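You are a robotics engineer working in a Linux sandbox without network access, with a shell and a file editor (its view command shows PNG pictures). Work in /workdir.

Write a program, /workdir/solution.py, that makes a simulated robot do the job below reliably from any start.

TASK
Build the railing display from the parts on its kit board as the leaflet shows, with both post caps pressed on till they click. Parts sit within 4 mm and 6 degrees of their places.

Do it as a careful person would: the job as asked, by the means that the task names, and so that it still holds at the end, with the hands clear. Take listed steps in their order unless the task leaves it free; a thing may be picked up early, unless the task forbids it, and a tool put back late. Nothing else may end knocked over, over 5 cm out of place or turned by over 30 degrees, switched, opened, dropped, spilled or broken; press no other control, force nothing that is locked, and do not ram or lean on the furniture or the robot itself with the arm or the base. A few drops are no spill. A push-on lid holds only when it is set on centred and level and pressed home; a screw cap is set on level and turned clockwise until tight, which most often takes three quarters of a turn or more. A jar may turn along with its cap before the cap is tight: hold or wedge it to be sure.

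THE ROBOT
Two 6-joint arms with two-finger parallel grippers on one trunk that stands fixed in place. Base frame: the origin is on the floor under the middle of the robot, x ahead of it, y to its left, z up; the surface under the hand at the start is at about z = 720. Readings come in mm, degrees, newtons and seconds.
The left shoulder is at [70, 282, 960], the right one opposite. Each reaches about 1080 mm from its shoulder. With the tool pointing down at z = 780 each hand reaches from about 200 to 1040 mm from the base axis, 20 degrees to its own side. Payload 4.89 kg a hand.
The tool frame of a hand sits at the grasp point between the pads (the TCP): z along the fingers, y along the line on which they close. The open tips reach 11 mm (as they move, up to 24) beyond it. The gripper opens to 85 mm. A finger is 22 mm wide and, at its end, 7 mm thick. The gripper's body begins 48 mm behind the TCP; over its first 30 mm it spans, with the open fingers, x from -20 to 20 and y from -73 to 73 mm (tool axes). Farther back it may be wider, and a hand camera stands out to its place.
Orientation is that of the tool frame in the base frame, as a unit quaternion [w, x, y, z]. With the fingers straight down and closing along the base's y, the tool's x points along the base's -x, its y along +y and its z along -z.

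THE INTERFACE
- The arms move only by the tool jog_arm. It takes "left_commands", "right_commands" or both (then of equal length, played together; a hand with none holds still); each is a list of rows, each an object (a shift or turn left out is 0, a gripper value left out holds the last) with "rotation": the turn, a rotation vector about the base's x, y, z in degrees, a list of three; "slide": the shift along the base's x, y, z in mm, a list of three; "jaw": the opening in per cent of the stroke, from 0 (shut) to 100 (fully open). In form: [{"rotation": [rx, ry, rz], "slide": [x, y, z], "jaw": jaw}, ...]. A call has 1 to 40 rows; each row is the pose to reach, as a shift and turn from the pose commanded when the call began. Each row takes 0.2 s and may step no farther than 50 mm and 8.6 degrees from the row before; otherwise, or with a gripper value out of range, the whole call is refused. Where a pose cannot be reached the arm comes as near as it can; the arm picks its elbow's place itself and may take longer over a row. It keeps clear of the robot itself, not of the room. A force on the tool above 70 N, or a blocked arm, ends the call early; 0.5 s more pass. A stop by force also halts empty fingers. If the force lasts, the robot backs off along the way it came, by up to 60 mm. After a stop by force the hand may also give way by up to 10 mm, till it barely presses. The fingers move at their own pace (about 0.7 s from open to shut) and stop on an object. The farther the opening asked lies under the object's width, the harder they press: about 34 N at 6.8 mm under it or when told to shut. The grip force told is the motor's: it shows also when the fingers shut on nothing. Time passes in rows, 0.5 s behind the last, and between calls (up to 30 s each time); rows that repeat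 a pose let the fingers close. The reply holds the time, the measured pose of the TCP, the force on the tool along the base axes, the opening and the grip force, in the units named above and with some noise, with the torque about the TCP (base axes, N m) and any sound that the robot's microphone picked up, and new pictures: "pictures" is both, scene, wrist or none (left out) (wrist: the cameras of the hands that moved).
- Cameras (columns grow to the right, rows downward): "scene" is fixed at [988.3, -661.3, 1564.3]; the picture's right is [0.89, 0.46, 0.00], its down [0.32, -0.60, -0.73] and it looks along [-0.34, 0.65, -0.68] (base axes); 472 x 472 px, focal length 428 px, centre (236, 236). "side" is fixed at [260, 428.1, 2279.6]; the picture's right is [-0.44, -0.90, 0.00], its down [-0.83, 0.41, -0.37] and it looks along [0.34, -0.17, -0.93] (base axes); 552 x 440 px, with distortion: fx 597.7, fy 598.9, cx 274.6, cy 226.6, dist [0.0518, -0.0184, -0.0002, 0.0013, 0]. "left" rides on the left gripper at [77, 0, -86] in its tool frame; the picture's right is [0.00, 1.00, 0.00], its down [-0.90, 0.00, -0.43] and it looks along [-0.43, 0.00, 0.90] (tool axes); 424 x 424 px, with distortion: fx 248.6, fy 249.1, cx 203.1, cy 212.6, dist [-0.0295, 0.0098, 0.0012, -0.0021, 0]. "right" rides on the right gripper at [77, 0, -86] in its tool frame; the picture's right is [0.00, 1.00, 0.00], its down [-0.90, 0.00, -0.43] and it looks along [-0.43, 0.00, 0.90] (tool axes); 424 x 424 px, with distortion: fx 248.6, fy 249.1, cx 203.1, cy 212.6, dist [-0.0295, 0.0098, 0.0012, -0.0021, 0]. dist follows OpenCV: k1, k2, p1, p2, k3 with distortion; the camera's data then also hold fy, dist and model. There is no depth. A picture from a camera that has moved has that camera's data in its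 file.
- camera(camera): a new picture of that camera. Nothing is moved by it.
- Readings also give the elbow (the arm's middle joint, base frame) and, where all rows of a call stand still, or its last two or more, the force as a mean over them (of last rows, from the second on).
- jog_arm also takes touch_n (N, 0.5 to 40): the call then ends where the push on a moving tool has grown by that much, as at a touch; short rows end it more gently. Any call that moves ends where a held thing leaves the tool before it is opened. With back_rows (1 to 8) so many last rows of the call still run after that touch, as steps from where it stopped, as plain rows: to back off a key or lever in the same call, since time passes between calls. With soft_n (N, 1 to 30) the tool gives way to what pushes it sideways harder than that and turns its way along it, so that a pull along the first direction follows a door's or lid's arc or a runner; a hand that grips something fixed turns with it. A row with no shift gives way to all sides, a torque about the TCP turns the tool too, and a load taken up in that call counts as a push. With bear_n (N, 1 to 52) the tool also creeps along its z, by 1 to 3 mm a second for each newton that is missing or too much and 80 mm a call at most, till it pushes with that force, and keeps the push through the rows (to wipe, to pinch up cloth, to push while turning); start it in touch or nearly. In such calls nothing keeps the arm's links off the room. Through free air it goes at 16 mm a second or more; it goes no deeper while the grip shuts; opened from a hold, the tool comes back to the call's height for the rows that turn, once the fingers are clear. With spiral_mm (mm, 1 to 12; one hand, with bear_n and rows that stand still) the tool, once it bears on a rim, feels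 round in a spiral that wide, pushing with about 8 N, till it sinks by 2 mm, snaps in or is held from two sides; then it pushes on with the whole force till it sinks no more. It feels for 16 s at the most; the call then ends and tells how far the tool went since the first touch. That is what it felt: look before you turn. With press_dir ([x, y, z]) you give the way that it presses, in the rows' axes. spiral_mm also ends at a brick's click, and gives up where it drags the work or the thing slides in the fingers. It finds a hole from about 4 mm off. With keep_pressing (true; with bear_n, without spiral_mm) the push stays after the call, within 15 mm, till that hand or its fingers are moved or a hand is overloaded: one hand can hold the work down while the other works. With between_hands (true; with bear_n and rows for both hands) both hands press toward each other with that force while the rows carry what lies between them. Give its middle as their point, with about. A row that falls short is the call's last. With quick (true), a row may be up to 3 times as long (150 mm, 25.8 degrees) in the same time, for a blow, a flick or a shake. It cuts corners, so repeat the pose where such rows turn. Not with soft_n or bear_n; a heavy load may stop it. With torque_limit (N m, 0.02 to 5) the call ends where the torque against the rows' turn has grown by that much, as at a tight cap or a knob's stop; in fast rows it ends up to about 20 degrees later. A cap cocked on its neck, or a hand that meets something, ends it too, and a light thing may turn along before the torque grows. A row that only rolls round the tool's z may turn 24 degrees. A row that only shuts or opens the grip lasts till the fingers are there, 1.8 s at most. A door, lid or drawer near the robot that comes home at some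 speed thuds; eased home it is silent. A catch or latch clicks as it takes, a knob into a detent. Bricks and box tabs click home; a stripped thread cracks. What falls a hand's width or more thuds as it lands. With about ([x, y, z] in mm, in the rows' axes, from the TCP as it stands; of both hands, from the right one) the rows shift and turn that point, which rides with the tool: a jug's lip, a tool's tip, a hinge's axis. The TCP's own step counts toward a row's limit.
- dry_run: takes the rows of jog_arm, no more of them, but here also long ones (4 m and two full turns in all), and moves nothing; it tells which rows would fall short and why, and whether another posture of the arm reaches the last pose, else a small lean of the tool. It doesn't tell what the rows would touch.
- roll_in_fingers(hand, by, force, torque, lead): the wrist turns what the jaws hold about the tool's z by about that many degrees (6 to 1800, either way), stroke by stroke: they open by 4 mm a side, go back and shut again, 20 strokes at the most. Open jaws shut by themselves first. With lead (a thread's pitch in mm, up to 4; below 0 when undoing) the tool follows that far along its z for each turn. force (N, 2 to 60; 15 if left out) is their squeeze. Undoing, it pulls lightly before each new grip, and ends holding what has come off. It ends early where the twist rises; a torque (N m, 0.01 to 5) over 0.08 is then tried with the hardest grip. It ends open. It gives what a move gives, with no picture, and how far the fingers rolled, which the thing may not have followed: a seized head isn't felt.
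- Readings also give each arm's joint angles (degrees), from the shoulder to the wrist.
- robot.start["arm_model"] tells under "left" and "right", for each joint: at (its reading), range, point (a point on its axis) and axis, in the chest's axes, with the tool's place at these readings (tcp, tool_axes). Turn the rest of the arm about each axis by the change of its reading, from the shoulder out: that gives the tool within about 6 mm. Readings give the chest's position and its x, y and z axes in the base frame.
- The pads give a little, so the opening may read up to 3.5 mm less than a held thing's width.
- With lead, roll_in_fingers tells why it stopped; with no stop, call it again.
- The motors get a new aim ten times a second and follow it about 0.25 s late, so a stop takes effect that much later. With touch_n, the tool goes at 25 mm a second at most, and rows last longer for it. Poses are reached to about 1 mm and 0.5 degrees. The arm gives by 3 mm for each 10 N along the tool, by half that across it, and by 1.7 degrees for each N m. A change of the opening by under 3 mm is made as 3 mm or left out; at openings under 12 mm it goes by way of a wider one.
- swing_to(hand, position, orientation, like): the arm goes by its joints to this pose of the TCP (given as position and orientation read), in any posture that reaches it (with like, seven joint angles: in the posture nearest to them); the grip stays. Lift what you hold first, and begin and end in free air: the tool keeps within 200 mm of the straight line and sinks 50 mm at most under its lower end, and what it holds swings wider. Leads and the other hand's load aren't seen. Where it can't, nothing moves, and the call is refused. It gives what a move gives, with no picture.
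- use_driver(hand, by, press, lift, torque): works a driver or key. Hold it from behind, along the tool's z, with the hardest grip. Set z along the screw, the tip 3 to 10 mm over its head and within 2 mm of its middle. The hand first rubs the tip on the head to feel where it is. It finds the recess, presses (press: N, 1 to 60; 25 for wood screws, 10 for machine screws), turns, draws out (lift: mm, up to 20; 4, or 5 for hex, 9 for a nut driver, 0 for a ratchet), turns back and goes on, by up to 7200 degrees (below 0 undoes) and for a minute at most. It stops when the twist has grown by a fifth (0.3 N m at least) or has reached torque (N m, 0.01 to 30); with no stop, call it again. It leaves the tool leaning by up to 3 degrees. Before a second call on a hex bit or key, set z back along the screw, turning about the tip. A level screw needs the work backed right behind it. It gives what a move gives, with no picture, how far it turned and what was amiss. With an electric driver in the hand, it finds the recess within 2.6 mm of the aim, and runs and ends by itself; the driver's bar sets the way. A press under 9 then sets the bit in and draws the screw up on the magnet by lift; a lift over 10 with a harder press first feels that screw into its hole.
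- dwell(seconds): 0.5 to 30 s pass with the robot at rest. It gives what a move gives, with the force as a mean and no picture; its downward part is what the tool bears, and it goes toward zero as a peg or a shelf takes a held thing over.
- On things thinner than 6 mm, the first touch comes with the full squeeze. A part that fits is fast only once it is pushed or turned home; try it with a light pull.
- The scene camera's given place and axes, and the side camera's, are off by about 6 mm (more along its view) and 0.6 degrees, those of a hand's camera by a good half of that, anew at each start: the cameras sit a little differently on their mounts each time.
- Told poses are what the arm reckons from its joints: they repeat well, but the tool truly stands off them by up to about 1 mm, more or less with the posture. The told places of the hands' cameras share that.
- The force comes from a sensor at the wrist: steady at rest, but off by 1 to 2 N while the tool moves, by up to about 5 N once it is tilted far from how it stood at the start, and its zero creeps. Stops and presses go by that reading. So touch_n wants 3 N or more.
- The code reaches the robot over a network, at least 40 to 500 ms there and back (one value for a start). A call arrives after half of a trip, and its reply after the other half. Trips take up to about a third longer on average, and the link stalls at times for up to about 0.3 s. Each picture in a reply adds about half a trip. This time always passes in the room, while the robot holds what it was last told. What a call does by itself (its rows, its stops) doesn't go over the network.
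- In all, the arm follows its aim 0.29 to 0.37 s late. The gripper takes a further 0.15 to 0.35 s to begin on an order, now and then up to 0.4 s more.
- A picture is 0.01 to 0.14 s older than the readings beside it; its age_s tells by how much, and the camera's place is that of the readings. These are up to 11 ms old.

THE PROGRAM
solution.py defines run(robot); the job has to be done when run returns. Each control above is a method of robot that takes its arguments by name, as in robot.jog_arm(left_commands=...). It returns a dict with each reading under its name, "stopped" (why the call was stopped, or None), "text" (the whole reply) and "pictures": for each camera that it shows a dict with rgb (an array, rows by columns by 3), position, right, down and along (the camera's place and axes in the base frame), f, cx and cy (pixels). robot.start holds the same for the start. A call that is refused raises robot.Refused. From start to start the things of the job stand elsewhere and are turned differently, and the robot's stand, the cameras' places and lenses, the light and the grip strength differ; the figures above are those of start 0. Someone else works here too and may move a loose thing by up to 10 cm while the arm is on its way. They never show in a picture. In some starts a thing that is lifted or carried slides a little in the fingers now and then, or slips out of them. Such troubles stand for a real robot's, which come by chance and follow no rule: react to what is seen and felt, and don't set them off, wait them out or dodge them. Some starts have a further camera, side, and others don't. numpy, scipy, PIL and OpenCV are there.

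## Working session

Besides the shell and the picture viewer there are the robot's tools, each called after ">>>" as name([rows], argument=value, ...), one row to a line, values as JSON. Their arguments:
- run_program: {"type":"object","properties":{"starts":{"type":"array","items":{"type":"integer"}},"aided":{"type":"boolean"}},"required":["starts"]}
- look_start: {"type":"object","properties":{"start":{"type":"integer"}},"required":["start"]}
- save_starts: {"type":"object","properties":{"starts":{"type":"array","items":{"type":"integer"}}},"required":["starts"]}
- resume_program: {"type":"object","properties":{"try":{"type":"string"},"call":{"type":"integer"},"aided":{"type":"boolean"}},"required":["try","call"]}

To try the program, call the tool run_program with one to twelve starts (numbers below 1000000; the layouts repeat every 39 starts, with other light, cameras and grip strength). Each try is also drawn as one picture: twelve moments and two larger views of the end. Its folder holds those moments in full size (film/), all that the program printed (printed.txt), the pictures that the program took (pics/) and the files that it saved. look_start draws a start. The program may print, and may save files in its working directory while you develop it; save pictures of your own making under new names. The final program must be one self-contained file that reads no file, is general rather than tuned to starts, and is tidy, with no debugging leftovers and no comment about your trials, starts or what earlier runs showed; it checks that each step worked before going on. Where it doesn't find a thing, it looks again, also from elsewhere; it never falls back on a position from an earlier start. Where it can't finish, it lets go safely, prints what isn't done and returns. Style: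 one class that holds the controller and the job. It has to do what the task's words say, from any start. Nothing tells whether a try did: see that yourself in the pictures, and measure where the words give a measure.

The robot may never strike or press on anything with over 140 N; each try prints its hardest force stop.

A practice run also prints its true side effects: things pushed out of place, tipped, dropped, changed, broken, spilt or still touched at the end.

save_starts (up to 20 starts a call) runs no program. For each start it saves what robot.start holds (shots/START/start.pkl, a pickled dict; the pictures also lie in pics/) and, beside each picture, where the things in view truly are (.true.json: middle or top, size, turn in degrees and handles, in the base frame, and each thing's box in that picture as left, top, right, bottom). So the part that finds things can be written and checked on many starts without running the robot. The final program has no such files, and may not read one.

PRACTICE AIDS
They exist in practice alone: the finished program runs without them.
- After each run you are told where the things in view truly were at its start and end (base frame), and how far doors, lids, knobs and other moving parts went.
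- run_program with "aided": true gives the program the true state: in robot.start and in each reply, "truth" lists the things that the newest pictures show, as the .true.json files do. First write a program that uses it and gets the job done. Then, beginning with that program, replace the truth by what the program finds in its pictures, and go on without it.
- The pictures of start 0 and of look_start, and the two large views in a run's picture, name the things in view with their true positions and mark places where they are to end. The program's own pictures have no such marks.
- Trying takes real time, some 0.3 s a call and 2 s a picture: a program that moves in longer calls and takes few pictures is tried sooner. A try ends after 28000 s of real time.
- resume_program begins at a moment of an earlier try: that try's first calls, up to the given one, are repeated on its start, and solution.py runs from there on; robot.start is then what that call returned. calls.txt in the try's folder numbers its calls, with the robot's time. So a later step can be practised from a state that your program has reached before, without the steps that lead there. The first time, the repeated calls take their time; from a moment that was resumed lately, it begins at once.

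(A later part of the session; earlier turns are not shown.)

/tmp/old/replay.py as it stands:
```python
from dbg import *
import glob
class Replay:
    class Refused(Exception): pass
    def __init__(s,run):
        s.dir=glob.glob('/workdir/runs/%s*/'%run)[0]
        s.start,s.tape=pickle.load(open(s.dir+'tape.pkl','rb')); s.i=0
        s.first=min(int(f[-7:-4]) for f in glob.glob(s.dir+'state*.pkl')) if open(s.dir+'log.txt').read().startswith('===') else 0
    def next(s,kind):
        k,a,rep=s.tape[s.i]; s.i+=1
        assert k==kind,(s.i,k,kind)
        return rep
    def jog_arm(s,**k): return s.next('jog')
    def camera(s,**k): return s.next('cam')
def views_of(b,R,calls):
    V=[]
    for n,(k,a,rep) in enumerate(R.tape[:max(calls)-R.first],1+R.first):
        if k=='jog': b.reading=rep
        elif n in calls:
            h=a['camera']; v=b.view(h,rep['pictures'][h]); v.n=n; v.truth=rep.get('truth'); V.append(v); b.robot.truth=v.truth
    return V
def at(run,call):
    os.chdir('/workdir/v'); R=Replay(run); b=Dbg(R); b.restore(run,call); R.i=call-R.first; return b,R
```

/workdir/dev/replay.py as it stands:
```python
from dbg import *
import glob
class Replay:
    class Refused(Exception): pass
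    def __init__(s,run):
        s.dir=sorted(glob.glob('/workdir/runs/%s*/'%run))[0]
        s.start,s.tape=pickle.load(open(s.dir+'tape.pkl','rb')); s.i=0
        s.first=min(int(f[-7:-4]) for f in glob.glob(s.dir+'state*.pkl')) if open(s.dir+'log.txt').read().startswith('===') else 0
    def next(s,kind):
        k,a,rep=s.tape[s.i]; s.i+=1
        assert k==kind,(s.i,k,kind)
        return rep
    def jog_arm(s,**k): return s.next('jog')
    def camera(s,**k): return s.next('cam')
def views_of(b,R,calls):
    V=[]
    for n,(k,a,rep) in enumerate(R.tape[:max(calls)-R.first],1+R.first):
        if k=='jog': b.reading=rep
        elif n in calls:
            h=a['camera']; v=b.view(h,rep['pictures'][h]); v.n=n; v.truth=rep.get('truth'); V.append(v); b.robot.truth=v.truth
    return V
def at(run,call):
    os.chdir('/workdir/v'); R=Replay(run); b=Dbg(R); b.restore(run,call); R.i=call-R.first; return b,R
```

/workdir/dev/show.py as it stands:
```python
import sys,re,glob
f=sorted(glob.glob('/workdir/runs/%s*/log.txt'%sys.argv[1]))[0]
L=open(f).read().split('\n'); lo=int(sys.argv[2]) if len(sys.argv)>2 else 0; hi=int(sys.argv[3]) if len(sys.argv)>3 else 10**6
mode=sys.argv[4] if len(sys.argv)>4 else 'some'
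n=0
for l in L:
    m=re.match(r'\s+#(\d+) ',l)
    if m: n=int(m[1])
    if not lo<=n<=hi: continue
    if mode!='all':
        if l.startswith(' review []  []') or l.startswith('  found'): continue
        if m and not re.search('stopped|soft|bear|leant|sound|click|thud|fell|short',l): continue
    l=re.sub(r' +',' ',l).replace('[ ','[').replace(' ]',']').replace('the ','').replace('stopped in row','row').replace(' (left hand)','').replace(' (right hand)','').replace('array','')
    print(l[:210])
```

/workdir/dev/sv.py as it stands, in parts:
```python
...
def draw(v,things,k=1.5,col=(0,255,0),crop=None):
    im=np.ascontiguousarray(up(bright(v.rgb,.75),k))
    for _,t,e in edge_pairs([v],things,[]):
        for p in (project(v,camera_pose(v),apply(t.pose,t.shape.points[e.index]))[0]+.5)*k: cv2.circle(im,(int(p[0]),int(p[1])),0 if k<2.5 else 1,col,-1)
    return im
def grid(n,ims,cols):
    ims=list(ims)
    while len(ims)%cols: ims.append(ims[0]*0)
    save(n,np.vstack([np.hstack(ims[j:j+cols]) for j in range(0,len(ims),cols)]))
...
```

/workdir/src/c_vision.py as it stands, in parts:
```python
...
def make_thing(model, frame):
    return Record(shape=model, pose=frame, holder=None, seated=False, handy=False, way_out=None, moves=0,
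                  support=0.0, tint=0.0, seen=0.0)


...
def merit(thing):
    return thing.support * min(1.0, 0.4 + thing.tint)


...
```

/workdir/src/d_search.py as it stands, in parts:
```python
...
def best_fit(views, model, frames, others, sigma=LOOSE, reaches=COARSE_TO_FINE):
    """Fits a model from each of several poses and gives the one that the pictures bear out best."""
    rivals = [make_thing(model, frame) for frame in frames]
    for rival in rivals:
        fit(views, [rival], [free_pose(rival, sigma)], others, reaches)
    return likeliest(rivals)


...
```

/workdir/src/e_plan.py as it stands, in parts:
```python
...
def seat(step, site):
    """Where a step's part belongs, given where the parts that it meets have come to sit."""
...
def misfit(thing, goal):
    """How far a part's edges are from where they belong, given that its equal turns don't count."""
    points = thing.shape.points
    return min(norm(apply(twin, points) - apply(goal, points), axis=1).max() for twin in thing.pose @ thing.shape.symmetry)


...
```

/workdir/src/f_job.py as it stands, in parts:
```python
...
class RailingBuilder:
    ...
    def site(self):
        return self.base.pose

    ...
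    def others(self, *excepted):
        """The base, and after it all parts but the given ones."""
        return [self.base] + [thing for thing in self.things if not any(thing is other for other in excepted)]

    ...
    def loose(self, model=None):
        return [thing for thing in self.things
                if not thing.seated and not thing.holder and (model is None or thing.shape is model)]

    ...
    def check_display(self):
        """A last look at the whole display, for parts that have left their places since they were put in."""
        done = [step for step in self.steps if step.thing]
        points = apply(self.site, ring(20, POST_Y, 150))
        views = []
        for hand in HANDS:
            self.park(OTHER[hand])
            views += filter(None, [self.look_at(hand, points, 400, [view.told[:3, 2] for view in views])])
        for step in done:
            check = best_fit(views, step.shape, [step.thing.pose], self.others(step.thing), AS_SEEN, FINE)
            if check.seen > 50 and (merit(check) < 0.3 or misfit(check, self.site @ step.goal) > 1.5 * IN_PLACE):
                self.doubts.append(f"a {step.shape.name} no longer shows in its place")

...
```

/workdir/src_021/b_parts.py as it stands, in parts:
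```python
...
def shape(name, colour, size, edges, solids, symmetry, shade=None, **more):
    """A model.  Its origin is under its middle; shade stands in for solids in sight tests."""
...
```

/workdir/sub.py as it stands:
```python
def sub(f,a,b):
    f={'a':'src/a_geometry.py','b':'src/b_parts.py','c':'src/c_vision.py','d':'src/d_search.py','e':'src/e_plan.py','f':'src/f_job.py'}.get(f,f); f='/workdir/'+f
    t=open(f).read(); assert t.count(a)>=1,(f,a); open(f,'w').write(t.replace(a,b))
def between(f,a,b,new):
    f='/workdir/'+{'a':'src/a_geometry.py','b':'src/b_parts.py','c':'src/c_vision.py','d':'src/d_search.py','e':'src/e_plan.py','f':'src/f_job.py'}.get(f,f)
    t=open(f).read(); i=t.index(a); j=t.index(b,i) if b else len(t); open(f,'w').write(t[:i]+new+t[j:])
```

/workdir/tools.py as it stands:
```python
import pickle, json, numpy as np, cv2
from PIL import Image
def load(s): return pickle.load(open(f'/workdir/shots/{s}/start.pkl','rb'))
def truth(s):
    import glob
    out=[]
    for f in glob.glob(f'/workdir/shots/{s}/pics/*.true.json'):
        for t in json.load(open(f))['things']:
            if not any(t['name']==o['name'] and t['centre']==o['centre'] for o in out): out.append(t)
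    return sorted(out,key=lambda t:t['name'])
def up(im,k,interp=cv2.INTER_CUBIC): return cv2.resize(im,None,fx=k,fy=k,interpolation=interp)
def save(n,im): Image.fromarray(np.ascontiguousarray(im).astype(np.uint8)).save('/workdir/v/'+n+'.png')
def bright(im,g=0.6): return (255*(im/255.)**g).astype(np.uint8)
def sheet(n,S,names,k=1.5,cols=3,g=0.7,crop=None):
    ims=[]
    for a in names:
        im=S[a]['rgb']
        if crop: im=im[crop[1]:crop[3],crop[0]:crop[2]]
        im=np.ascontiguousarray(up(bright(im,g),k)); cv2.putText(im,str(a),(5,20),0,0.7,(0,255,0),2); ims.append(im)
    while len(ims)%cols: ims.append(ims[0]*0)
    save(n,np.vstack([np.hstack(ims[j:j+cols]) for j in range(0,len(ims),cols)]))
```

```bash
cd /workdir/dev && python show.py 025_start37 545 600 | cut -c1-200; echo ------; python show.py 025_start20 60 175 | cut -c1-200
```

```text
 review [('lea', ([0.2, 1.4, 0.7, -0.1, 0.5, -0.1]))] []
 missing [] cpu 166
PICK left cap at [72.8 400.5 16.3] sup 0.65 tint 0.88 seen 236 vs truth [0.4 0.3 -0.5] yaw -106.1/164 tilt 1.3/0 grasp [2.7 0. 27.9] z [0.1 0.2 -1.] x [-0.3 -0.9 -0.2]
 review [('cap', ([-0.2, 0.7, 0. , 0.7, -0.7, 0.1]))] []
 measure #556 cap at [72.4 400.8 61.6] sup 0.61 tint 0.78 seen 80 vs truth [0. 0.5 -0.2] yaw -106.0/164 tilt 0.1/0 drift [0.3 0.2 0.2]
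 grip change [-0.6 0.1 -0.9 -0.5 -0.3 0.1]
 measure #561 cap at [-1.7 -169.4 299.9] sup 0.66 tint 0.90 seen 126 vs truth [0.5 0.2 -0.2] yaw -0.3/90 tilt 0.6/1 drift [0.1 -0.2 -0.5] [0.1 0.2 0.3]
 grip change [1.3 0.1 0.1 -0.4 -0.1 0.1]
 measure #567 cap at [-1. -169.8 274.7] sup 0.65 tint 0.92 seen 134 vs truth [0.1 -0.1 -0.4] yaw -0.3/90 tilt 0.2/0 drift [0.1 -0.2 -0.3] [-0. 0.2 0.2]
 grip change [0. -0. -0.2 -0. 0.1 0.1]
 #571 t1202 l n9 touch5.0 soft3 p[810.7 12.4 1001.3] f[-0.1 0. -0.2] w60.1 
 #572 t1204 l n8 bear24 p[811. 12.6 996.2] f[-1.7 1.6 24.] w60.1 heard: snap
 measure #576 cap at [-0.1 -170. 255.3] sup 0.81 tint 0.83 seen 155 vs truth [0. -0.4 0.1] yaw 0.2/90 tilt 0.5/0 drift [0. -0.2 -0.2] [-0.1 0.2 0.1]
 inspect cap misfit 0.1 [0. 0.1 0.1] views 2
PRINT Not done: a guide rail no longer shows in its place
END real 820 cpu 168

------
 measure #62 collar at [-1. 170.3 37.5] sup 0.83 tint 0.90 seen 127 vs truth [0.5 0.1 0.5] yaw -0.2/-90 tilt 1.2/0 drift [0.8 -0.4 0.2] [0.1 -0.2 0.3]
 inspect collar misfit 1.8 [-1. 0.3 0.5] views 2
=== STEP collar [0. -170. 28.] call 62 real 90 cpu 28
PICK left collar at [-54.9 300.1 8.3] sup 0.85 tint 0.95 seen 368 vs truth [0.5 -0.1 -0.6] yaw -4.2/-94 tilt 0.2/0 grasp [-30.1 0. 22.4] z [0.5 -0. -0.9] x [-0.9 0.1 -0.5]
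 review [('bot', ([-0.6, 0.4, -0.6, 0. , 1. , -0.])), ('cap', ([-0.2, -0.2, 0.4, 0.7, -1.1, -0.2]))] []
 measure #71 collar at [-54.1 300.3 53.3] sup 0.60 tint 0.86 seen 98 vs truth [0.4 0.1 -0.6] yaw -4.4/-94 tilt 0.5/0 drift [-0.2 0.1 -0.]
 grip change [-0.2 0.6 0.9 0. -0.4 0.]
 measure #76 collar at [-0.4 -168.7 182.2] sup 0.75 tint 0.83 seen 202 vs truth [-0. -0. 0.1] yaw -0.1/180 tilt 0.6/1 drift [0.2 -0. 0.1] [0.6 -0.3 0.1]
 grip change [0.7 -0.2 -0.5 0.1 0.3 -0.1]
 measure #82 collar at [0.2 -169.8 157.4] sup 0.77 tint 0.83 seen 200 vs truth [0.6 -0. 0.3] yaw -0.0/180 tilt 0.4/0 drift [0.3 -0. 0.3] [0.6 -0.3 0.1]
 grip change [0. 0. -0. 0.1 -0.2 -0.1]
 measure #88 collar at [0.1 -170.4 45.6] sup 0.80 tint 0.75 seen 125 vs truth [0.4 -0.7 -0.5] yaw 0.2/-180 tilt 0.4/1 drift [0.4 -0.1 0.1] [0.6 -0.4 0.1]
 grip change [-0.2 0.1 0.4 -0. 0. 0.2]
 #92 t183 l n4 touch5.0 soft3 p[912.6 92.5 782.9] f[-1.3 -0.4 0.5] w73.9 
 measure #96 collar at [0.1 -169.7 36.9] sup 0.82 tint 0.78 seen 137 vs truth [0.5 0.1 -0.2] yaw 0.1/-180 tilt 0.4/0 drift [0.4 -0.5 -0.2] [0.6 -0.3 0.1]
 inspect collar misfit 0.6 [0.1 0.3 -0.1] views 2
=== STEP sleeve [0. 170. 28.] call 96 real 124 cpu 29
PICK left sleeve at [-189.2 -204.2 109.7] sup 0.84 tint 0.64 seen 439 vs truth [0.5 0.3 -0.3] yaw -21.6/-22 tilt 0.1/0 grasp [-0. -5.6 209.7] z [0.2 0.5 -0.9] x [-0.3 -0.8 -0.5]
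 measure #105 sleeve at [-138.8 -203.4 155.] sup 0.72 tint 0.74 seen 136 vs truth [-0. 0.1 -0.] yaw -21.3/-22 tilt 0.6/1 drift [0.4 -0.3 -0.]
 grip change [0.3 -0.4 -0.7 0.1 -0.4 -0.3]
 measure #110 sleeve at [-0.6 171.7 281.4] sup 0.74 tint 0.86 seen 237 vs truth [-0.1 0.4 0.4] yaw -90.1/-90 tilt 0.3/0 drift [0.2 -0.2 0.2] [0.1 -0.1 -0.1]
 grip change [-0. 1.4 -0.1 -0.1 0. 0.2]
 measure #116 sleeve at [-0.7 170.4 255.7] sup 0.77 tint 0.85 seen 269 vs truth [-0.2 0.1 0.7] yaw -89.6/-90 tilt 0.4/0 drift [0.4 -0.2 0.2] [0.2 -0.2 -0.1]
 grip change [-0.1 -0.4 -0.3 -0. -0. 0.]
 #120 t240 l n34 touch9.0 soft3 p[908.8 402.6 968.5] f[0.2 -0.5 3.8] w56.1 
 measure #124 sleeve at [-0.4 170.5 138.5] sup 0.80 tint 0.88 seen 342 vs truth [0.1 0.3 0.5] yaw -90.1/-90 tilt 0.1/0 drift [0.2 0.1 0.3] [0.1 0. 0.]
 inspect sleeve misfit 0.9 [-0.4 0.5 0.5] views 2
=== STEP sleeve [0. -170. 28.] call 124 real 160 cpu 31
PICK left sleeve at [38.1 -390.3 109.8] sup 0.84 tint 0.81 seen 986 vs truth [0.8 0.2 -0.4] yaw 120.2/120 tilt 0.1/0 grasp [9.7 0. 205.6] z [0.4 -0.7 -0.5] x [0.3 -0.4 0.9]
 review [('sle', ([-0.6, 1.8, -0.2, 0. , 0. , 0.3]))] []
 measure #133 sleeve at [38.6 -388.3 153.5] sup 0.85 tint 0.87 seen 99 vs truth [0.4 2.2 -0.7] yaw 120.5/121 tilt 0.3/0 drift [-0. 0. 0.]
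 grip change [-0.1 -1.2 0.8 0. -0.1 -0.1]
 measure #138 sleeve at [-1.1 -169.8 281.9] sup 0.84 tint 0.86 seen 141 vs truth [0.3 1.9 -0.2] yaw 89.8/90 tilt 0.3/0 drift [-0.1 -0.2 0.2] [0.6 0.1 -0.]
 grip change [0.3 0.7 -0.3 -0.1 0.1 0.]
 measure #144 sleeve at [0.6 -170.2 255.7] sup 0.83 tint 0.88 seen 148 vs truth [-0. 1.5 -0.4] yaw 90.3/90 tilt 0.2/0 drift [-0.2 -0.1 0.4] [0.6 0.2 -0.1]
 grip change [-0.2 0.2 -0.1 0.1 -0. -0.1]
 #148 t296 l n34 touch9.0 soft3 p[912.5 73.3 970.9] f[-2.8 0.1 2.1] w56.1 row 34: TOUCH 
 #149 t314 l n3 bear9.0 spiral3 p[912.2 74.7 970.9] f[4.3 -9.9 6.4] w56.1 left tool went since first touch: [-0.6, 1.3, 0.0]
 #150 t315 l n5 touch9.0 soft3 p[912.3 74.7 970.8] f[-2.1 -0.9 2.2] w56.1 row 4: TOUCH 
 #151 t332 l n3 bear9.0 spiral3 p[912.2 74.7 971.] f[-3.7 -6.4 8.] w56.1 left tool went since first touch: [0.0, -0.1, 0.1]
 #152 t334 l n5 touch9.0 soft3 p[912.3 74.7 971.] f[-2.7 -0.3 2.3] w56.1 row 5: TOUCH 
 #153 t351 l n3 bear9.0 spiral3 p[912.1 75.7 970.7] f[3.1 -10.6 6.8] w56.1 left tool went since first touch: [-0.2, 1.0, -0.2]
 #154 t353 l n5 touch9.0 soft3 p[912. 75.7 970.7] f[-2.2 -1. 2.] w56.1 row 5: TOUCH 
PRINT sleeve: it stuck 6.4 mm above its place; trying again
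=== STEP sleeve [0. -170. 28.] call 156 real 270 cpu 32
 measure #161 sleeve at [0.1 -167.4 275.] sup 0.82 tint 0.86 seen 140 vs truth [0.6 2.3 0.2] yaw 89.8/90 tilt 1.4/1 drift [-0.1 -0.1 0.3] [0.6 0.1 -0.]
 grip change [-5.3 -0.4 2.9 0.1 -1.3 0.1]
 measure #167 sleeve at [0.1 -169.8 256.1] sup 0.84 tint 0.88 seen 146 vs truth [0.5 1.9 0.1] yaw 90.2/90 tilt 0.3/0 drift [-0. -0.1 0.5] [0.6 0.2 -0.]
 grip change [-0.2 0.1 -0.1 0.1 -0.1 0.]
 #171 t378 l n34 touch9.0 soft3 p[912.8 72.3 970.8] f[-2.4 0.7 4.4] w56.1 
 measure #175 sleeve at [-0.1 -168.6 137.5] sup 0.78 tint 0.83 seen 252 vs truth [0.2 1.1 -0.5] yaw 90.1/90 tilt 0.2/0 drift [-0.3 -0.5 0.3] [0.3 0.3 0.1]
 inspect sleeve misfit 1.5 [-0.1 1.4 -0.5] views 2
=== STEP support [0. 0. 28.] call 175 real 293 cpu 33
PICK left support at [70.9 478.6 23.8] sup 0.79 tint 0.94 seen 291 vs truth [-0.6 -1.6 1.9] yaw -0.0/-87 tilt 0.8/0 grasp [-7.6 -2. 35.5] z [0.5 0.1 -0.9] x [-0.8 -0.2 -0.5]
```

```bash
cd /workdir/dev && cat > fin.py <<'E'
from sv import *
for run in sys.argv[1:]:
    d=sorted(glob.glob('/workdir/runs/%s*/'%run))[0]
    last=max(int(f[-7:-4]) for f in glob.glob(d+'state*.pkl'))
    b,R=at(run,last); b.save=lambda:None; b.overlay=lambda *a:None
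    st=b.due()
    if st is None or st is not b.steps[-1]: print(run,'skip'); continue
    th=b.loose(CAP)[0] if b.loose(CAP) else make_thing(CAP,np.eye(4))
    if not any(th is t for t in b.things): b.things.append(th)
    th.pose=seat(st,b.site); th.seated=True; st.thing=th; b.load=dict.fromkeys(HANDS)
    calls=[n for n,(k,a,r) in enumerate(R.tape,1+R.first) if k=='cam'][-2:]
    V=views_of(b,R,calls); out=[]
    for step in b.steps:
        c=best_fit(V,step.shape,[step.thing.pose],b.others(step.thing),AS_SEEN,FINE)
        m=misfit(c,b.site@step.goal)
        if merit(c)<.5 or m>3.5: out.append('%s seen %d sup %.2f tint %.2f mis %.1f (was %.1f)'%(step.shape.name[:5],c.seen,c.support,c.tint,m,misfit(step.thing,b.site@step.goal)))
    print(run,out,flush=True)
    if len(sys.argv)==2: grid('fin',[draw(v,b.others(),2) for v in V],2)
E
python fin.py 025_start37 025_start20 024_start15 024_start16 024_start17 024_start18 024_start21 024_start22 024_start23 024_start24 024_start26 024_start27 020_start10 020_start11 020_start12 020_start25 020_start31 020_start38 020_start6; python fin.py 025_start37; grep -n "def save" -A4 ../tools.py
```

```text
025_start37 ['guide seen 51 sup 0.57 tint 0.00 mis 1.9 (was 1.6)']
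025_start20 ['guide seen 44 sup 0.69 tint 0.01 mis 1.6 (was 1.0)', 'hand  seen 156 sup 0.75 tint 0.81 mis 3.7 (was 2.9)']
024_start15 ['guide seen 25 sup 0.65 tint 0.01 mis 1.5 (was 1.5)']
024_start16 ['guide seen 46 sup 0.64 tint 0.00 mis 2.5 (was 0.4)', 'hand  seen 151 sup 0.71 tint 0.86 mis 4.0 (was 1.9)']
024_start17 ['guide seen 27 sup 0.58 tint 0.00 mis 1.7 (was 1.5)']
024_start18 ['guide seen 49 sup 0.63 tint 0.00 mis 1.6 (was 1.3)']
024_start21 ['guide seen 44 sup 0.70 tint 0.01 mis 0.9 (was 1.0)']
024_start22 ['guide seen 47 sup 0.72 tint 0.01 mis 1.5 (was 1.0)']
024_start23 ['guide seen 42 sup 0.65 tint 0.01 mis 2.2 (was 1.7)']
024_start24 ['colla seen 125 sup 0.81 tint 0.95 mis 3.8 (was 1.4)', 'botto seen 221 sup 0.79 tint 0.87 mis 3.9 (was 1.6)', 'guide seen 43 sup 0.75 tint 0.01 mis 0.6 (was 0.7)']
024_start26 ['guide seen 50 sup 0.61 tint 0.00 mis 1.5 (was 1.7)']
024_start27 ['guide seen 45 sup 0.56 tint 0.00 mis 2.4 (was 1.2)']
020_start10 ['guide seen 42 sup 0.67 tint 0.00 mis 1.3 (was 1.5)']
020_start11 ['guide seen 51 sup 0.80 tint 0.00 mis 3.1 (was 1.3)']
020_start12 ['colla seen 82 sup 0.85 tint 0.93 mis 3.6 (was 2.2)', 'guide seen 45 sup 0.79 tint 0.01 mis 1.6 (was 0.9)']
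020_start25 ['guide seen 40 sup 0.62 tint 0.01 mis 1.4 (was 1.3)']
020_start31 ['colla seen 99 sup 0.83 tint 0.93 mis 4.5 (was 3.3)', 'sleev seen 164 sup 0.72 tint 0.89 mis 4.0 (was 2.4)', 'guide seen 48 sup 0.66 tint 0.01 mis 2.1 (was 1.8)', 'hand  seen 170 sup 0.70 tint 0.85 mis 3.5 (was 0.9)']
020_start38 ['guide seen 43 sup 0.77 tint 0.00 mis 1.5 (was 0.6)']
020_start6 ['guide seen 47 sup 0.59 tint 0.00 mis 2.6 (was 1.3)']
025_start37 ['guide seen 51 sup 0.57 tint 0.00 mis 1.9 (was 1.6)']
12:def save(n,im): Image.fromarray(np.ascontiguousarray(im).astype(np.uint8)).save('/workdir/v/'+n+'.png')
13-def bright(im,g=0.6): return (255*(im/255.)**g).astype(np.uint8)
14-def sheet(n,S,names,k=1.5,cols=3,g=0.7,crop=None):
15-    ims=[]
16-    for a in names:
```

```bash
cd /workdir && python - <<'E'
from sub import *
sub('f','(merit(check) < 0.3 or misfit(check, self.site @ step.goal)','(check.support < 0.35 or misfit(check, self.site @ step.goal)')
E
```

```text
(no output)
```

>>> run_program(starts=[28,29,30,32,34,35,36,3,7,33], aided=true)

```text
start 28: the program ran to its end; ended at 1183 s after 555 calls; force stops 0; side effects: none; picture: runs/026_start28/film.png
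truly, at the start (base frame, mm): white trim collar middle [788.0, 562.0, 740.0], turned 91.0 degrees; bracketed post sleeve middle [865.0, -158.0, 841.0], turned -90.0 degrees; white trim collar middle [785.0, 685.0, 740.0], turned -8.0 degrees; bracketed post sleeve middle [835.0, -354.0, 830.0], turned 118.0 degrees; white rail support middle [927.0, 725.0, 742.0], turned 105.0 degrees; white bottom rail middle [713.0, 503.0, 746.0], turned -90.0 degrees; silver guide rail middle [713.0, 183.0, 742.0], turned -90.0 degrees; black baluster middle [808.0, -93.0, 804.0], turned -90.0 degrees; black baluster middle [808.0, -140.0, 804.0], turned -90.0 degrees; black baluster middle [808.0, -187.0, 804.0], turned -90.0 degrees; black baluster middle [808.0, -234.0, 804.0], turned -90.0 degrees; black baluster middle [808.0, -281.0, 804.0], turned -90.0 degrees; cedar hand rail middle [718.0, -137.0, 744.0], turned -90.0 degrees; black post cap middle [871.0, 459.0, 748.0], turned 52.0 degrees; black post cap middle [894.0, 560.0, 748.0], turned -94.0 degrees; railing display base middle [863.0, 183.0, 800.0], turned -90.0 degrees
truly, at the end (base frame, mm): white trim collar middle [863.0, 12.0, 768.0], turned 0.0 degrees; bracketed post sleeve middle [863.0, 343.0, 869.0], turned -90.0 degrees; white trim collar middle [863.0, 353.0, 768.0], turned -90.0 degrees; bracketed post sleeve middle [863.0, 21.0, 869.0], turned 90.0 degrees; white rail support middle [863.0, 183.0, 781.0], turned 59.0 degrees; white bottom rail middle [863.0, 182.0, 819.0], turned 90.0 degrees; silver guide rail middle [863.0, 183.0, 945.0], turned -90.0 degrees; black baluster middle [863.0, 276.0, 882.0], turned -91.0 degrees; black baluster middle [863.0, 229.0, 882.0], turned -75.0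 degrees; black baluster middle [863.0, 183.0, 882.0], turned -51.0 degrees; black baluster middle [862.0, 136.0, 882.0], turned -60.0 degrees; black baluster middle [862.0, 89.0, 882.0], turned -57.0 degrees; cedar hand rail middle [863.0, 183.0, 957.0], turned -90.0 degrees; black post cap middle [863.0, 12.0, 986.0], turned 90.0 degrees; black post cap middle [863.0, 352.0, 986.0], turned 180.0 degrees; vice jaw middle [582.0, -580.0, 950.0], slid to -0.0 (shut 0.0, open 80.0)
truly, parts that move: vice jaw slides from 0 (shut) to 80 (open) mm: -0 at the start, -0 to -0 on the way, -0 at the end; vice screw bar turns from 0 (shut) to 200 (open) degrees: -0 at the start, -0 to -0 on the way, -0 at the end
collar: the fingers missed the collar; trying again
guide rail: the guide rail slipped out of the fingers; trying again
baluster: the baluster slipped out of the fingers; trying again
baluster: the baluster slipped out of the fingers; trying again
The railing display is built and both caps have clicked.

start 29: the program ran to its end; ended at 886 s after 493 calls; force stops 0; side effects: none; picture: runs/026_start29/film.png
truly, at the start (base frame, mm): white trim collar middle [758.0, 483.0, 740.0], turned -94.0 degrees; bracketed post sleeve middle [827.0, -172.0, 841.0], turned -1.0 degrees; white trim collar middle [758.0, 598.0, 740.0], turned -86.0 degrees; bracketed post sleeve middle [927.0, -226.0, 841.0], turned 14.0 degrees; white rail support middle [813.0, 732.0, 742.0], turned -6.0 degrees; white bottom rail middle [662.0, 570.0, 746.0], turned -101.0 degrees; silver guide rail middle [663.0, 183.0, 742.0], turned -90.0 degrees; black baluster middle [758.0, -93.0, 804.0], turned -90.0 degrees; black baluster middle [758.0, -140.0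, 804.0], turned -90.0 degrees; black baluster middle [758.0, -187.0, 804.0], turned -90.0 degrees; black baluster middle [758.0, -234.0, 804.0], turned -90.0 degrees; black baluster middle [758.0, -281.0, 804.0], turned -90.0 degrees; cedar hand rail middle [668.0, -137.0, 744.0], turned -90.0 degrees; black post cap middle [868.0, 473.0, 748.0], turned -95.0 degrees; black post cap middle [868.0, 568.0, 748.0], turned -85.0 degrees; vice jaw middle [533.0, -580.0, 950.0], slid to -0.0 (shut 0.0, open 80.0)
truly, at the end (base frame, mm): white trim collar middle [812.0, 352.0, 768.0], turned 0.0 degrees; bracketed post sleeve middle [813.0, 344.0, 869.0], turned -90.0 degrees; white trim collar middle [813.0, 14.0, 768.0], turned 180.0 degrees; bracketed post sleeve middle [814.0, 23.0, 869.0], turned 90.0 degrees; white rail support middle [814.0, 183.0, 781.0], turned -50.0 degrees; white bottom rail middle [813.0, 183.0, 819.0], turned -90.0 degrees; silver guide rail middle [814.0, 183.0, 945.0], turned 90.0 degrees; black baluster middle [814.0, 277.0, 882.0], turned -90.0 degrees; black baluster middle [813.0, 230.0, 882.0], turned -75.0 degrees; black baluster middle [814.0, 182.0, 882.0], turned -60.0 degrees; black baluster middle [814.0, 135.0, 882.0], turned -60.0 degrees; black baluster middle [814.0, 89.0, 882.0], turned -45.0 degrees; cedar hand rail middle [814.0, 183.0, 957.0], turned -90.0 degrees; black post cap middle [813.0, 353.0, 986.0], turned 90.0 degrees; black post cap middle [814.0, 14.0, 986.0], turned -90.0 degrees; vice jaw middle [533.0, -580.0, 950.0], slid to -0.0 (shut 0.0, open 80.0)
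truly, parts that move: vice jaw slides from 0 (shut) to 80 (open) mm: -0 at the start, -0 to -0 on the way, -0 at the end
The railing display is built and both caps have clicked.

start 30: the program ran to its end; ended at 989 s after 518 calls; force stops 0; side effects: none; picture: runs/026_start30/film.png
truly, at the start (base frame, mm): white trim collar middle [740.0, 600.0, 740.0], turned 179.0 degrees; bracketed post sleeve middle [891.0, -12.0, 841.0], turned -111.0 degrees; white trim collar middle [846.0, 840.0, 729.0], turned 129.0 degrees; bracketed post sleeve middle [919.0, -147.0, 841.0], turned -32.0 degrees; white rail support middle [858.0, 594.0, 753.0], turned 101.0 degrees; white bottom rail middle [663.0, 603.0, 746.0], turned -90.0 degrees; silver guide rail middle [646.0, 262.0, 742.0], turned 80.0 degrees; black baluster middle [758.0, 7.0, 804.0], turned -90.0 degrees; black baluster middle [758.0, -40.0, 804.0], turned -90.0 degrees; black baluster middle [758.0, -87.0, 804.0], turned -90.0 degrees; black baluster middle [758.0, -134.0, 804.0], turned -90.0 degrees; black baluster middle [758.0, -181.0, 804.0], turned -90.0 degrees; cedar hand rail middle [645.0, -80.0, 744.0], turned -105.0 degrees; black post cap middle [748.0, 737.0, 748.0], turned 69.0 degrees; black post cap middle [849.0, 671.0, 748.0], turned 71.0 degrees; railing display base middle [813.0, 283.0, 800.0], turned -90.0 degrees
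truly, at the end (base frame, mm): white trim collar middle [813.0, 453.0, 768.0], turned 180.0 degrees; bracketed post sleeve middle [813.0, 443.0, 869.0], turned -90.0 degrees; white trim collar middle [813.0, 113.0, 768.0], turned 90.0 degrees; bracketed post sleeve middle [813.0, 121.0, 869.0], turned 91.0 degrees; white rail support middle [814.0, 283.0, 781.0], turned 86.0 degrees; white bottom rail middle [813.0, 282.0, 819.0], turned -90.0 degrees; silver guide rail middle [814.0, 281.0, 945.0], turned -90.0 degrees; black baluster middle [814.0, 375.0, 882.0], turned -60.0 degrees; black baluster middle [814.0, 329.0, 882.0], turned -90.0 degrees; black baluster middle [813.0, 281.0, 882.0], turned -90.0 degrees; black baluster middle [813.0, 234.0, 882.0], turned -75.0 degrees; black baluster middle [814.0, 187.0, 882.0], turned -60.0 degrees; cedar hand rail middle [813.0, 282.0, 957.0], turned 90.0 degrees; black post cap middle [813.0, 452.0, 986.0], turned 180.0 degrees; black post cap middle [813.0, 112.0, 986.0], turned -90.0 degrees; vice jaw middle [532.0, -480.0, 950.0], slid to -0.0 (shut 0.0, open 80.0)
truly, parts that move: vice jaw slides from 0 (shut) to 80 (open) mm: -0 at the start, -0 to -0 on the way, -0 at the end
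The railing display is built and both caps have clicked.

start 32: the program ran to its end; ended at 995 s after 522 calls; force stops 0; side effects: none; picture: runs/026_start32/film.png
truly, at the start (base frame, mm): white trim collar middle [736.0, 551.0, 740.0], turned 16.0 degrees; bracketed post sleeve middle [911.0, -106.0, 841.0], turned -91.0 degrees; white trim collar middle [777.0, 699.0, 737.0], turned 138.0 degrees; bracketed post sleeve middle [842.0, -375.0, 825.0], turned 0.0 degrees; white rail support middle [867.0, 674.0, 753.0], turned 103.0 degrees; white bottom rail middle [618.0, 520.0, 746.0], turned 96.0 degrees; silver guide rail middle [663.0, 183.0, 742.0], turned -90.0 degrees; black baluster middle [758.0, -93.0, 804.0], turned -90.0 degrees; black baluster middle [758.0, -140.0, 804.0], turned -90.0 degrees; black baluster middle [758.0, -187.0, 804.0], turned -90.0 degrees; black baluster middle [758.0, -234.0, 804.0], turned -90.0 degrees; black baluster middle [758.0, -281.0, 804.0], turned -90.0 degrees; cedar hand rail middle [695.0, -136.0, 744.0], turned -88.0 degrees; black post cap middle [868.0, 473.0, 748.0], turned -95.0 degrees; black post cap middle [868.0, 568.0, 748.0], turned -85.0 degrees; vice jaw middle [532.0, -580.0, 950.0], slid to -0.0 (shut 0.0, open 80.0)
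truly, at the end (base frame, mm): white trim collar middle [813.0, 13.0, 768.0], turned -180.0 degrees; bracketed post sleeve middle [813.0, 344.0, 869.0], turned -91.0 degrees; white trim collar middle [813.0, 352.0, 768.0], turned 89.0 degrees; bracketed post sleeve middle [813.0, 21.0, 869.0], turned 91.0 degrees; white rail support middle [813.0, 184.0, 781.0], turned 88.0 degrees; white bottom rail middle [813.0, 182.0, 819.0], turned -90.0 degrees; silver guide rail middle [813.0, 182.0, 945.0], turned -90.0 degrees; black baluster middle [813.0, 276.0, 882.0], turned -60.0 degrees; black baluster middle [813.0, 230.0, 882.0], turned -75.0 degrees; black baluster middle [813.0, 181.0, 882.0], turned -60.0 degrees; black baluster middle [813.0, 136.0, 882.0], turned -30.0 degrees; black baluster middle [813.0, 88.0, 882.0], turned -75.0 degrees; cedar hand rail middle [813.0, 182.0, 957.0], turned -90.0 degrees; black post cap middle [813.0, 12.0, 986.0], turned -90.0 degrees; black post cap middle [813.0, 353.0, 986.0], turned 89.0 degrees; vice jaw middle [532.0, -580.0, 950.0], slid to -0.0 (shut 0.0, open 80.0)
truly, parts that move: vice jaw slides from 0 (shut) to 80 (open) mm: -0 at the start, -0 to -0 on the way, -0 at the end
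bottom rail: the fingers missed the bottom rail; trying again
cap: the cap slipped out of the fingers; trying again
The railing display is built and both caps have clicked.

start 34: the program ran to its end; ended at 1086 s after 502 calls; force stops 0; side effects: none; picture: runs/026_start34/film.png
truly, at the start (base frame, mm): white trim collar middle [758.0, 533.0, 740.0], turned -94.0 degrees; bracketed post sleeve middle [861.0, -134.0, 841.0], turned 146.0 degrees; white trim collar middle [765.0, 630.0, 740.0], turned 167.0 degrees; bracketed post sleeve middle [686.0, -5.0, 841.0], turned 16.0 degrees; white rail support middle [879.0, 678.0, 753.0], turned -17.0 degrees; white bottom rail middle [656.0, 597.0, 746.0], turned -88.0 degrees; silver guide rail middle [663.0, 233.0, 742.0], turned -90.0 degrees; black baluster middle [758.0, -43.0, 804.0], turned -90.0 degrees; black baluster middle [758.0, -90.0, 804.0], turned -90.0 degrees; black baluster middle [758.0, -137.0, 804.0], turned -90.0 degrees; black baluster middle [758.0, -184.0, 804.0], turned -90.0 degrees; black baluster middle [758.0, -231.0, 804.0], turned -90.0 degrees; cedar hand rail middle [655.0, -248.0, 744.0], turned 70.0 degrees; black post cap middle [854.0, 780.0, 737.0], turned 168.0 degrees; black post cap middle [738.0, 747.0, 744.0], turned -82.0 degrees; vice jaw middle [532.0, -530.0, 950.0], slid to -0.0 (shut 0.0, open 80.0)
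truly, at the end (base frame, mm): white trim collar middle [813.0, 403.0, 768.0], turned -90.0 degrees; bracketed post sleeve middle [812.0, 71.0, 869.0], turned 90.0 degrees; white trim collar middle [812.0, 63.0, 768.0], turned 90.0 degrees; bracketed post sleeve middle [813.0, 393.0, 869.0], turned -90.0 degrees; white rail support middle [814.0, 232.0, 781.0], turned -32.0 degrees; white bottom rail middle [813.0, 231.0, 819.0], turned -90.0 degrees; silver guide rail middle [813.0, 231.0, 945.0], turned 90.0 degrees; black baluster middle [813.0, 325.0, 882.0], turned -60.0 degrees; black baluster middle [813.0, 278.0, 882.0], turned -15.0 degrees; black baluster middle [812.0, 231.0, 882.0], turned -15.0 degrees; black baluster middle [812.0, 184.0, 882.0], turned -30.0 degrees; black baluster middle [812.0, 137.0, 882.0], turned -30.0 degrees; cedar hand rail middle [812.0, 231.0, 957.0], turned 90.0 degrees; black post cap middle [813.0, 402.0, 986.0], turned 90.0 degrees; black post cap middle [812.0, 62.0, 986.0], turned -180.0 degrees; vice jaw middle [532.0, -530.0, 950.0], slid to -0.0 (shut 0.0, open 80.0)
truly, parts that move: vice jaw slides from 0 (shut) to 80 (open) mm: -0 at the start, -0 to -0 on the way, -0 at the end
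The railing display is built and both caps have clicked.

start 35: the program ran to its end; ended at 952 s after 499 calls; force stops 0; side effects: none; picture: runs/026_start35/film.png
truly, at the start (base frame, mm): white trim collar middle [758.0, 483.0, 740.0], turned -94.0 degrees; bracketed post sleeve middle [888.0, -156.0, 841.0], turned -8.0 degrees; white trim collar middle [735.0, 623.0, 740.0], turned -95.0 degrees; bracketed post sleeve middle [852.0, -297.0, 841.0], turned 175.0 degrees; white rail support middle [842.0, 655.0, 753.0], turned 156.0 degrees; white bottom rail middle [663.0, 503.0, 746.0], turned -90.0 degrees; silver guide rail middle [663.0, 183.0, 742.0], turned -90.0 degrees; black baluster middle [758.0, -93.0, 804.0], turned -90.0 degrees; black baluster middle [758.0, -140.0, 804.0], turned -90.0 degrees; black baluster middle [758.0, -187.0, 804.0], turned -90.0 degrees; black baluster middle [758.0, -234.0, 804.0], turned -90.0 degrees; black baluster middle [758.0, -281.0, 804.0], turned -90.0 degrees; cedar hand rail middle [639.0, -244.0, 744.0], turned -98.0 degrees; black post cap middle [887.0, 742.0, 737.0], turned -17.0 degrees; black post cap middle [854.0, 581.0, 748.0], turned -117.0 degrees; vice jaw middle [533.0, -580.0, 950.0], slid to -0.0 (shut 0.0, open 80.0)
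truly, at the end (base frame, mm): white trim collar middle [813.0, 353.0, 768.0], turned 0.0 degrees; bracketed post sleeve middle [813.0, 343.0, 869.0], turned -90.0 degrees; white trim collar middle [813.0, 14.0, 768.0], turned 0.0 degrees; bracketed post sleeve middle [813.0, 22.0, 869.0], turned 90.0 degrees; white rail support middle [813.0, 183.0, 781.0], turned 110.0 degrees; white bottom rail middle [814.0, 183.0, 819.0], turned 90.0 degrees; silver guide rail middle [813.0, 183.0, 945.0], turned 90.0 degrees; black baluster middle [814.0, 277.0, 882.0], turned -120.0 degrees; black baluster middle [813.0, 229.0, 882.0], turned -14.0 degrees; black baluster middle [813.0, 183.0, 882.0], turned -59.0 degrees; black baluster middle [814.0, 136.0, 882.0], turned -60.0 degrees; black baluster middle [814.0, 89.0, 882.0], turned -45.0 degrees; cedar hand rail middle [814.0, 183.0, 957.0], turned -90.0 degrees; black post cap middle [813.0, 13.0, 986.0], turned -90.0 degrees; black post cap middle [813.0, 352.0, 986.0], turned 90.0 degrees; vice jaw middle [533.0, -580.0, 950.0], slid to -0.0 (shut 0.0, open 80.0)
truly, parts that move: vice jaw slides from 0 (shut) to 80 (open) mm: -0 at the start, -0 to -0 on the way, -0 at the end
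The railing display is built and both caps have clicked.

start 36: the program ran to its end; ended at 346 s after 128 calls; force stops 0; side effects: none; picture: runs/026_start36/film.png
truly, at the start (base frame, mm): white trim collar middle [826.0, 475.0, 740.0], turned 91.0 degrees; bracketed post sleeve middle [883.0, -103.0, 841.0], turned 166.0 degrees; white trim collar middle [810.0, 652.0, 740.0], turned -164.0 degrees; bracketed post sleeve middle [931.0, -308.0, 841.0], turned 110.0 degrees; white rail support middle [962.0, 664.0, 753.0], turned -84.0 degrees; white bottom rail middle [713.0, 503.0, 746.0], turned -90.0 degrees; silver guide rail middle [713.0, 183.0, 742.0], turned -90.0 degrees; black baluster middle [808.0, -93.0, 804.0], turned -90.0 degrees; black baluster middle [808.0, -140.0, 804.0], turned -90.0 degrees; black baluster middle [808.0, -187.0, 804.0], turned -90.0 degrees; black baluster middle [808.0, -234.0, 804.0], turned -90.0 degrees; black baluster middle [808.0, -281.0, 804.0], turned -90.0 degrees; cedar hand rail middle [705.0, -222.0, 744.0], turned 92.0 degrees; black post cap middle [918.0, 473.0, 748.0], turned -95.0 degrees; black post cap middle [918.0, 568.0, 748.0], turned -85.0 degrees; railing kit board middle [818.0, 183.0, 740.0], turned -90.0 degrees
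truly, at the end (base frame, mm): white trim collar middle [862.0, 13.0, 768.0], turned 90.0 degrees; bracketed post sleeve middle [806.0, 499.0, 841.0], turned -90.0 degrees; white trim collar middle [862.0, 353.0, 768.0], turned 90.0 degrees; bracketed post sleeve middle [931.0, -308.0, 841.0], turned 110.0 degrees; white rail support middle [962.0, 664.0, 753.0], turned -84.0 degrees; white bottom rail middle [713.0, 503.0, 746.0], turned -90.0 degrees; silver guide rail middle [713.0, 183.0, 742.0], turned -90.0 degrees; black baluster middle [808.0, -93.0, 804.0], turned -90.0 degrees; black baluster middle [808.0, -140.0, 804.0], turned -90.0 degrees; black baluster middle [808.0, -187.0, 804.0], turned -90.0 degrees; black baluster middle [808.0, -234.0, 804.0], turned -90.0 degrees; black baluster middle [808.0, -281.0, 804.0], turned -90.0 degrees; cedar hand rail middle [705.0, -222.0, 744.0], turned 92.0 degrees; black post cap middle [918.0, 473.0, 748.0], turned -95.0 degrees; black post cap middle [918.0, 568.0, 748.0], turned -85.0 degrees; vice jaw middle [583.0, -580.0, 950.0], slid to -0.0 (shut 0.0, open 80.0)
truly, parts that move: vice jaw slides from 0 (shut) to 80 (open) mm: -0 at the start, -0 to -0 on the way, -0 at the end
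sleeve: there is no clear way for the left hand; trying again
sleeve: there is no clear way for the left hand; trying again
sleeve: there is no clear way for the left hand; trying again
sleeve: there is no clear way for the left hand; trying again
sleeve: there is no clear way for the left hand; trying again
sleeve: there is no clear way for the left hand; trying again
sleeve: there is no clear way for the left hand; trying again
sleeve: there is no clear way for the left hand; trying again
Not done: 2 x sleeve not put in; 1 x support not put in; 1 x bottom rail not put in; 1 x guide rail not put in; 5 x baluster not put in; 1 x hand rail not put in; 2 x cap not put in

start 3: the program ran to its end; ended at 333 s after 145 calls; force stops 0; side effects: none; picture: runs/026_start3/film.png
truly, at the start (base frame, mm): white trim collar middle [819.0, 522.0, 740.0], turned -118.0 degrees; bracketed post sleeve middle [896.0, -134.0, 841.0], turned 123.0 degrees; white trim collar middle [799.0, 654.0, 740.0], turned -137.0 degrees; bracketed post sleeve middle [903.0, -308.0, 841.0], turned -14.0 degrees; white rail support middle [947.0, 695.0, 742.0], turned 79.0 degrees; white bottom rail middle [713.0, 503.0, 746.0], turned -90.0 degrees; silver guide rail middle [728.0, 181.0, 742.0], turned 75.0 degrees; black baluster middle [808.0, -93.0, 804.0], turned -90.0 degrees; black baluster middle [808.0, -140.0, 804.0], turned -90.0 degrees; black baluster middle [808.0, -187.0, 804.0], turned -90.0 degrees; black baluster middle [808.0, -234.0, 804.0], turned -90.0 degrees; black baluster middle [808.0, -281.0, 804.0], turned -90.0 degrees; cedar hand rail middle [721.0, -182.0, 744.0], turned 104.0 degrees; black post cap middle [991.0, 293.0,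 744.0], turned -94.0 degrees; black post cap middle [918.0, 568.0, 748.0], turned -85.0 degrees
truly, at the end (base frame, mm): white trim collar middle [863.0, 353.0, 768.0], turned -180.0 degrees; bracketed post sleeve middle [919.0, -130.0, 841.0], turned 150.0 degrees; white trim collar middle [862.0, 13.0, 768.0], turned 180.0 degrees; bracketed post sleeve middle [903.0, -308.0, 841.0], turned -14.0 degrees; white rail support middle [947.0, 695.0, 742.0], turned 79.0 degrees; white bottom rail middle [713.0, 503.0, 746.0], turned -90.0 degrees; silver guide rail middle [728.0, 181.0, 742.0], turned 75.0 degrees; black baluster middle [808.0, -93.0, 804.0], turned -90.0 degrees; black baluster middle [808.0, -140.0, 804.0], turned -90.0 degrees; black baluster middle [808.0, -187.0, 804.0], turned -90.0 degrees; black baluster middle [808.0, -234.0, 804.0], turned -90.0 degrees; black baluster middle [808.0, -281.0, 804.0], turned -90.0 degrees; cedar hand rail middle [721.0, -182.0, 744.0], turned 104.0 degrees; black post cap middle [916.0, 475.0, 748.0], turned -120.0 degrees; black post cap middle [918.0, 568.0, 748.0], turned -85.0 degrees; vice jaw middle [582.0, -580.0, 950.0], slid to -0.0 (shut 0.0, open 80.0)
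truly, parts that move: vice jaw slides from 0 (shut) to 80 (open) mm: -0 at the start, -0 to -0 on the way, -0 at the end
sleeve: there is no clear way for the left hand; trying again
sleeve: there is no clear way for the left hand; trying again
sleeve: there is no clear way for the left hand; trying again
sleeve: there is no clear way for the left hand; trying again
sleeve: there is no clear way for the left hand; trying again
sleeve: there is no clear way for the left hand; trying again
sleeve: there is no clear way for the left hand; trying again
sleeve: there is no clear way for the left hand; trying again
Not done: 2 x sleeve not put in; 1 x support not put in; 1 x bottom rail not put in; 1 x guide rail not put in; 5 x baluster not put in; 1 x hand rail not put in; 2 x cap not put in

start 7: the program ran to its end; ended at 1048 s after 523 calls; force stops 0; side effects: none; picture: runs/026_start7/film.png
truly, at the start (base frame, mm): white trim collar middle [758.0, 483.0, 740.0], turned -94.0 degrees; bracketed post sleeve middle [859.0, -146.0, 841.0], turned 72.0 degrees; white trim collar middle [756.0, 633.0, 740.0], turned -3.0 degrees; bracketed post sleeve middle [885.0, -377.0, 828.0], turned 12.0 degrees; white rail support middle [909.0, 703.0, 742.0], turned -23.0 degrees; white bottom rail middle [663.0, 503.0, 746.0], turned -90.0 degrees; silver guide rail middle [644.0, 160.0, 742.0], turned -72.0 degrees; black baluster middle [758.0, -93.0, 804.0], turned -90.0 degrees; black baluster middle [758.0, -140.0, 804.0], turned -90.0 degrees; black baluster middle [758.0, -187.0, 804.0], turned -90.0 degrees; black baluster middle [758.0, -234.0, 804.0], turned -90.0 degrees; black baluster middle [758.0, -281.0, 804.0], turned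 -90.0 degrees; cedar hand rail middle [658.0, -216.0, 744.0], turned -102.0 degrees; black post cap middle [868.0, 473.0, 748.0], turned -95.0 degrees; black post cap middle [868.0, 568.0, 748.0], turned -85.0 degrees; railing display base middle [813.0, 183.0, 800.0], turned -90.0 degrees
truly, at the end (base frame, mm): white trim collar middle [813.0, 353.0, 768.0], turned 0.0 degrees; bracketed post sleeve middle [813.0, 344.0, 869.0], turned -90.0 degrees; white trim collar middle [813.0, 13.0, 768.0], turned -90.0 degrees; bracketed post sleeve middle [813.0, 21.0, 869.0], turned 91.0 degrees; white rail support middle [814.0, 182.0, 781.0], turned -98.0 degrees; white bottom rail middle [812.0, 183.0, 819.0], turned 90.0 degrees; silver guide rail middle [813.0, 183.0, 945.0], turned 90.0 degrees; black baluster middle [812.0, 277.0, 882.0], turned -105.0 degrees; black baluster middle [812.0, 230.0, 882.0], turned -60.0 degrees; black baluster middle [812.0, 183.0, 882.0], turned -60.0 degrees; black baluster middle [812.0, 136.0, 882.0], turned -76.0 degrees; black baluster middle [813.0, 89.0, 882.0], turned -45.0 degrees; cedar hand rail middle [812.0, 182.0, 957.0], turned -90.0 degrees; black post cap middle [813.0, 353.0, 986.0], turned -90.0 degrees; black post cap middle [813.0, 12.0, 986.0], turned -89.0 degrees; vice jaw middle [532.0, -580.0, 950.0], slid to -0.0 (shut 0.0, open 80.0)
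truly, parts that move: vice jaw slides from 0 (shut) to 80 (open) mm: -0 at the start, -0 to -0 on the way, -0 at the end
cap: the cap is no longer where it was; trying again
The railing display is built and both caps have clicked.

start 33: the program ran to its end; ended at 1336 s after 535 calls; force stops 0; side effects: none; picture: runs/026_start33/film.png
truly, at the start (base frame, mm): white trim collar middle [743.0, 564.0, 740.0], turned -112.0 degrees; bracketed post sleeve middle [864.0, -53.0, 841.0], turned -96.0 degrees; white trim collar middle [745.0, 782.0, 740.0], turned 75.0 degrees; bracketed post sleeve middle [833.0, -186.0, 841.0], turned 11.0 degrees; white rail support middle [856.0, 815.0, 742.0], turned 142.0 degrees; white bottom rail middle [629.0, 610.0, 746.0], turned 96.0 degrees; silver guide rail middle [663.0, 283.0, 742.0], turned -90.0 degrees; black baluster middle [758.0, 7.0, 804.0], turned -90.0 degrees; black baluster middle [758.0, -40.0, 804.0], turned -90.0 degrees; black baluster middle [758.0, -87.0, 804.0], turned -90.0 degrees; black baluster middle [758.0, -134.0, 804.0], turned -90.0 degrees; black baluster middle [758.0, -181.0, 804.0], turned -90.0 degrees; cedar hand rail middle [707.0, -145.0, 744.0], turned -88.0 degrees; black post cap middle [891.0, 597.0, 748.0], turned 176.0 degrees; black post cap middle [839.0, 700.0, 748.0], turned 176.0 degrees; vice jaw middle [532.0, -480.0, 950.0], slid to -0.0 (shut 0.0, open 80.0)
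truly, at the end (base frame, mm): white trim collar middle [813.0, 113.0, 768.0], turned -90.0 degrees; bracketed post sleeve middle [814.0, 443.0, 869.0], turned -91.0 degrees; white trim collar middle [813.0, 453.0, 768.0], turned 0.0 degrees; bracketed post sleeve middle [814.0, 122.0, 869.0], turned 90.0 degrees; white rail support middle [814.0, 283.0, 781.0], turned 68.0 degrees; white bottom rail middle [813.0, 283.0, 819.0], turned 90.0 degrees; silver guide rail middle [814.0, 283.0, 945.0], turned 90.0 degrees; black baluster middle [813.0, 376.0, 882.0], turned -75.0 degrees; black baluster middle [813.0, 330.0, 882.0], turned 7.0 degrees; black baluster middle [814.0, 283.0, 882.0], turned -15.0 degrees; black baluster middle [814.0, 236.0, 882.0], turned -15.0 degrees; black baluster middle [813.0, 189.0, 882.0], turned -45.0 degrees; cedar hand rail middle [814.0, 283.0, 957.0], turned 90.0 degrees; black post cap middle [813.0, 113.0, 986.0], turned 90.0 degrees; black post cap middle [814.0, 452.0, 986.0], turned 89.0 degrees; vice jaw middle [532.0, -480.0, 950.0], slid to -0.0 (shut 0.0, open 80.0)
truly, parts that move: vice jaw slides from 0 (shut) to 80 (open) mm: -0 at the start, -0 to -0 on the way, -0 at the end
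baluster: it sits askew; trying again
The railing display is built and both caps have clicked.
```

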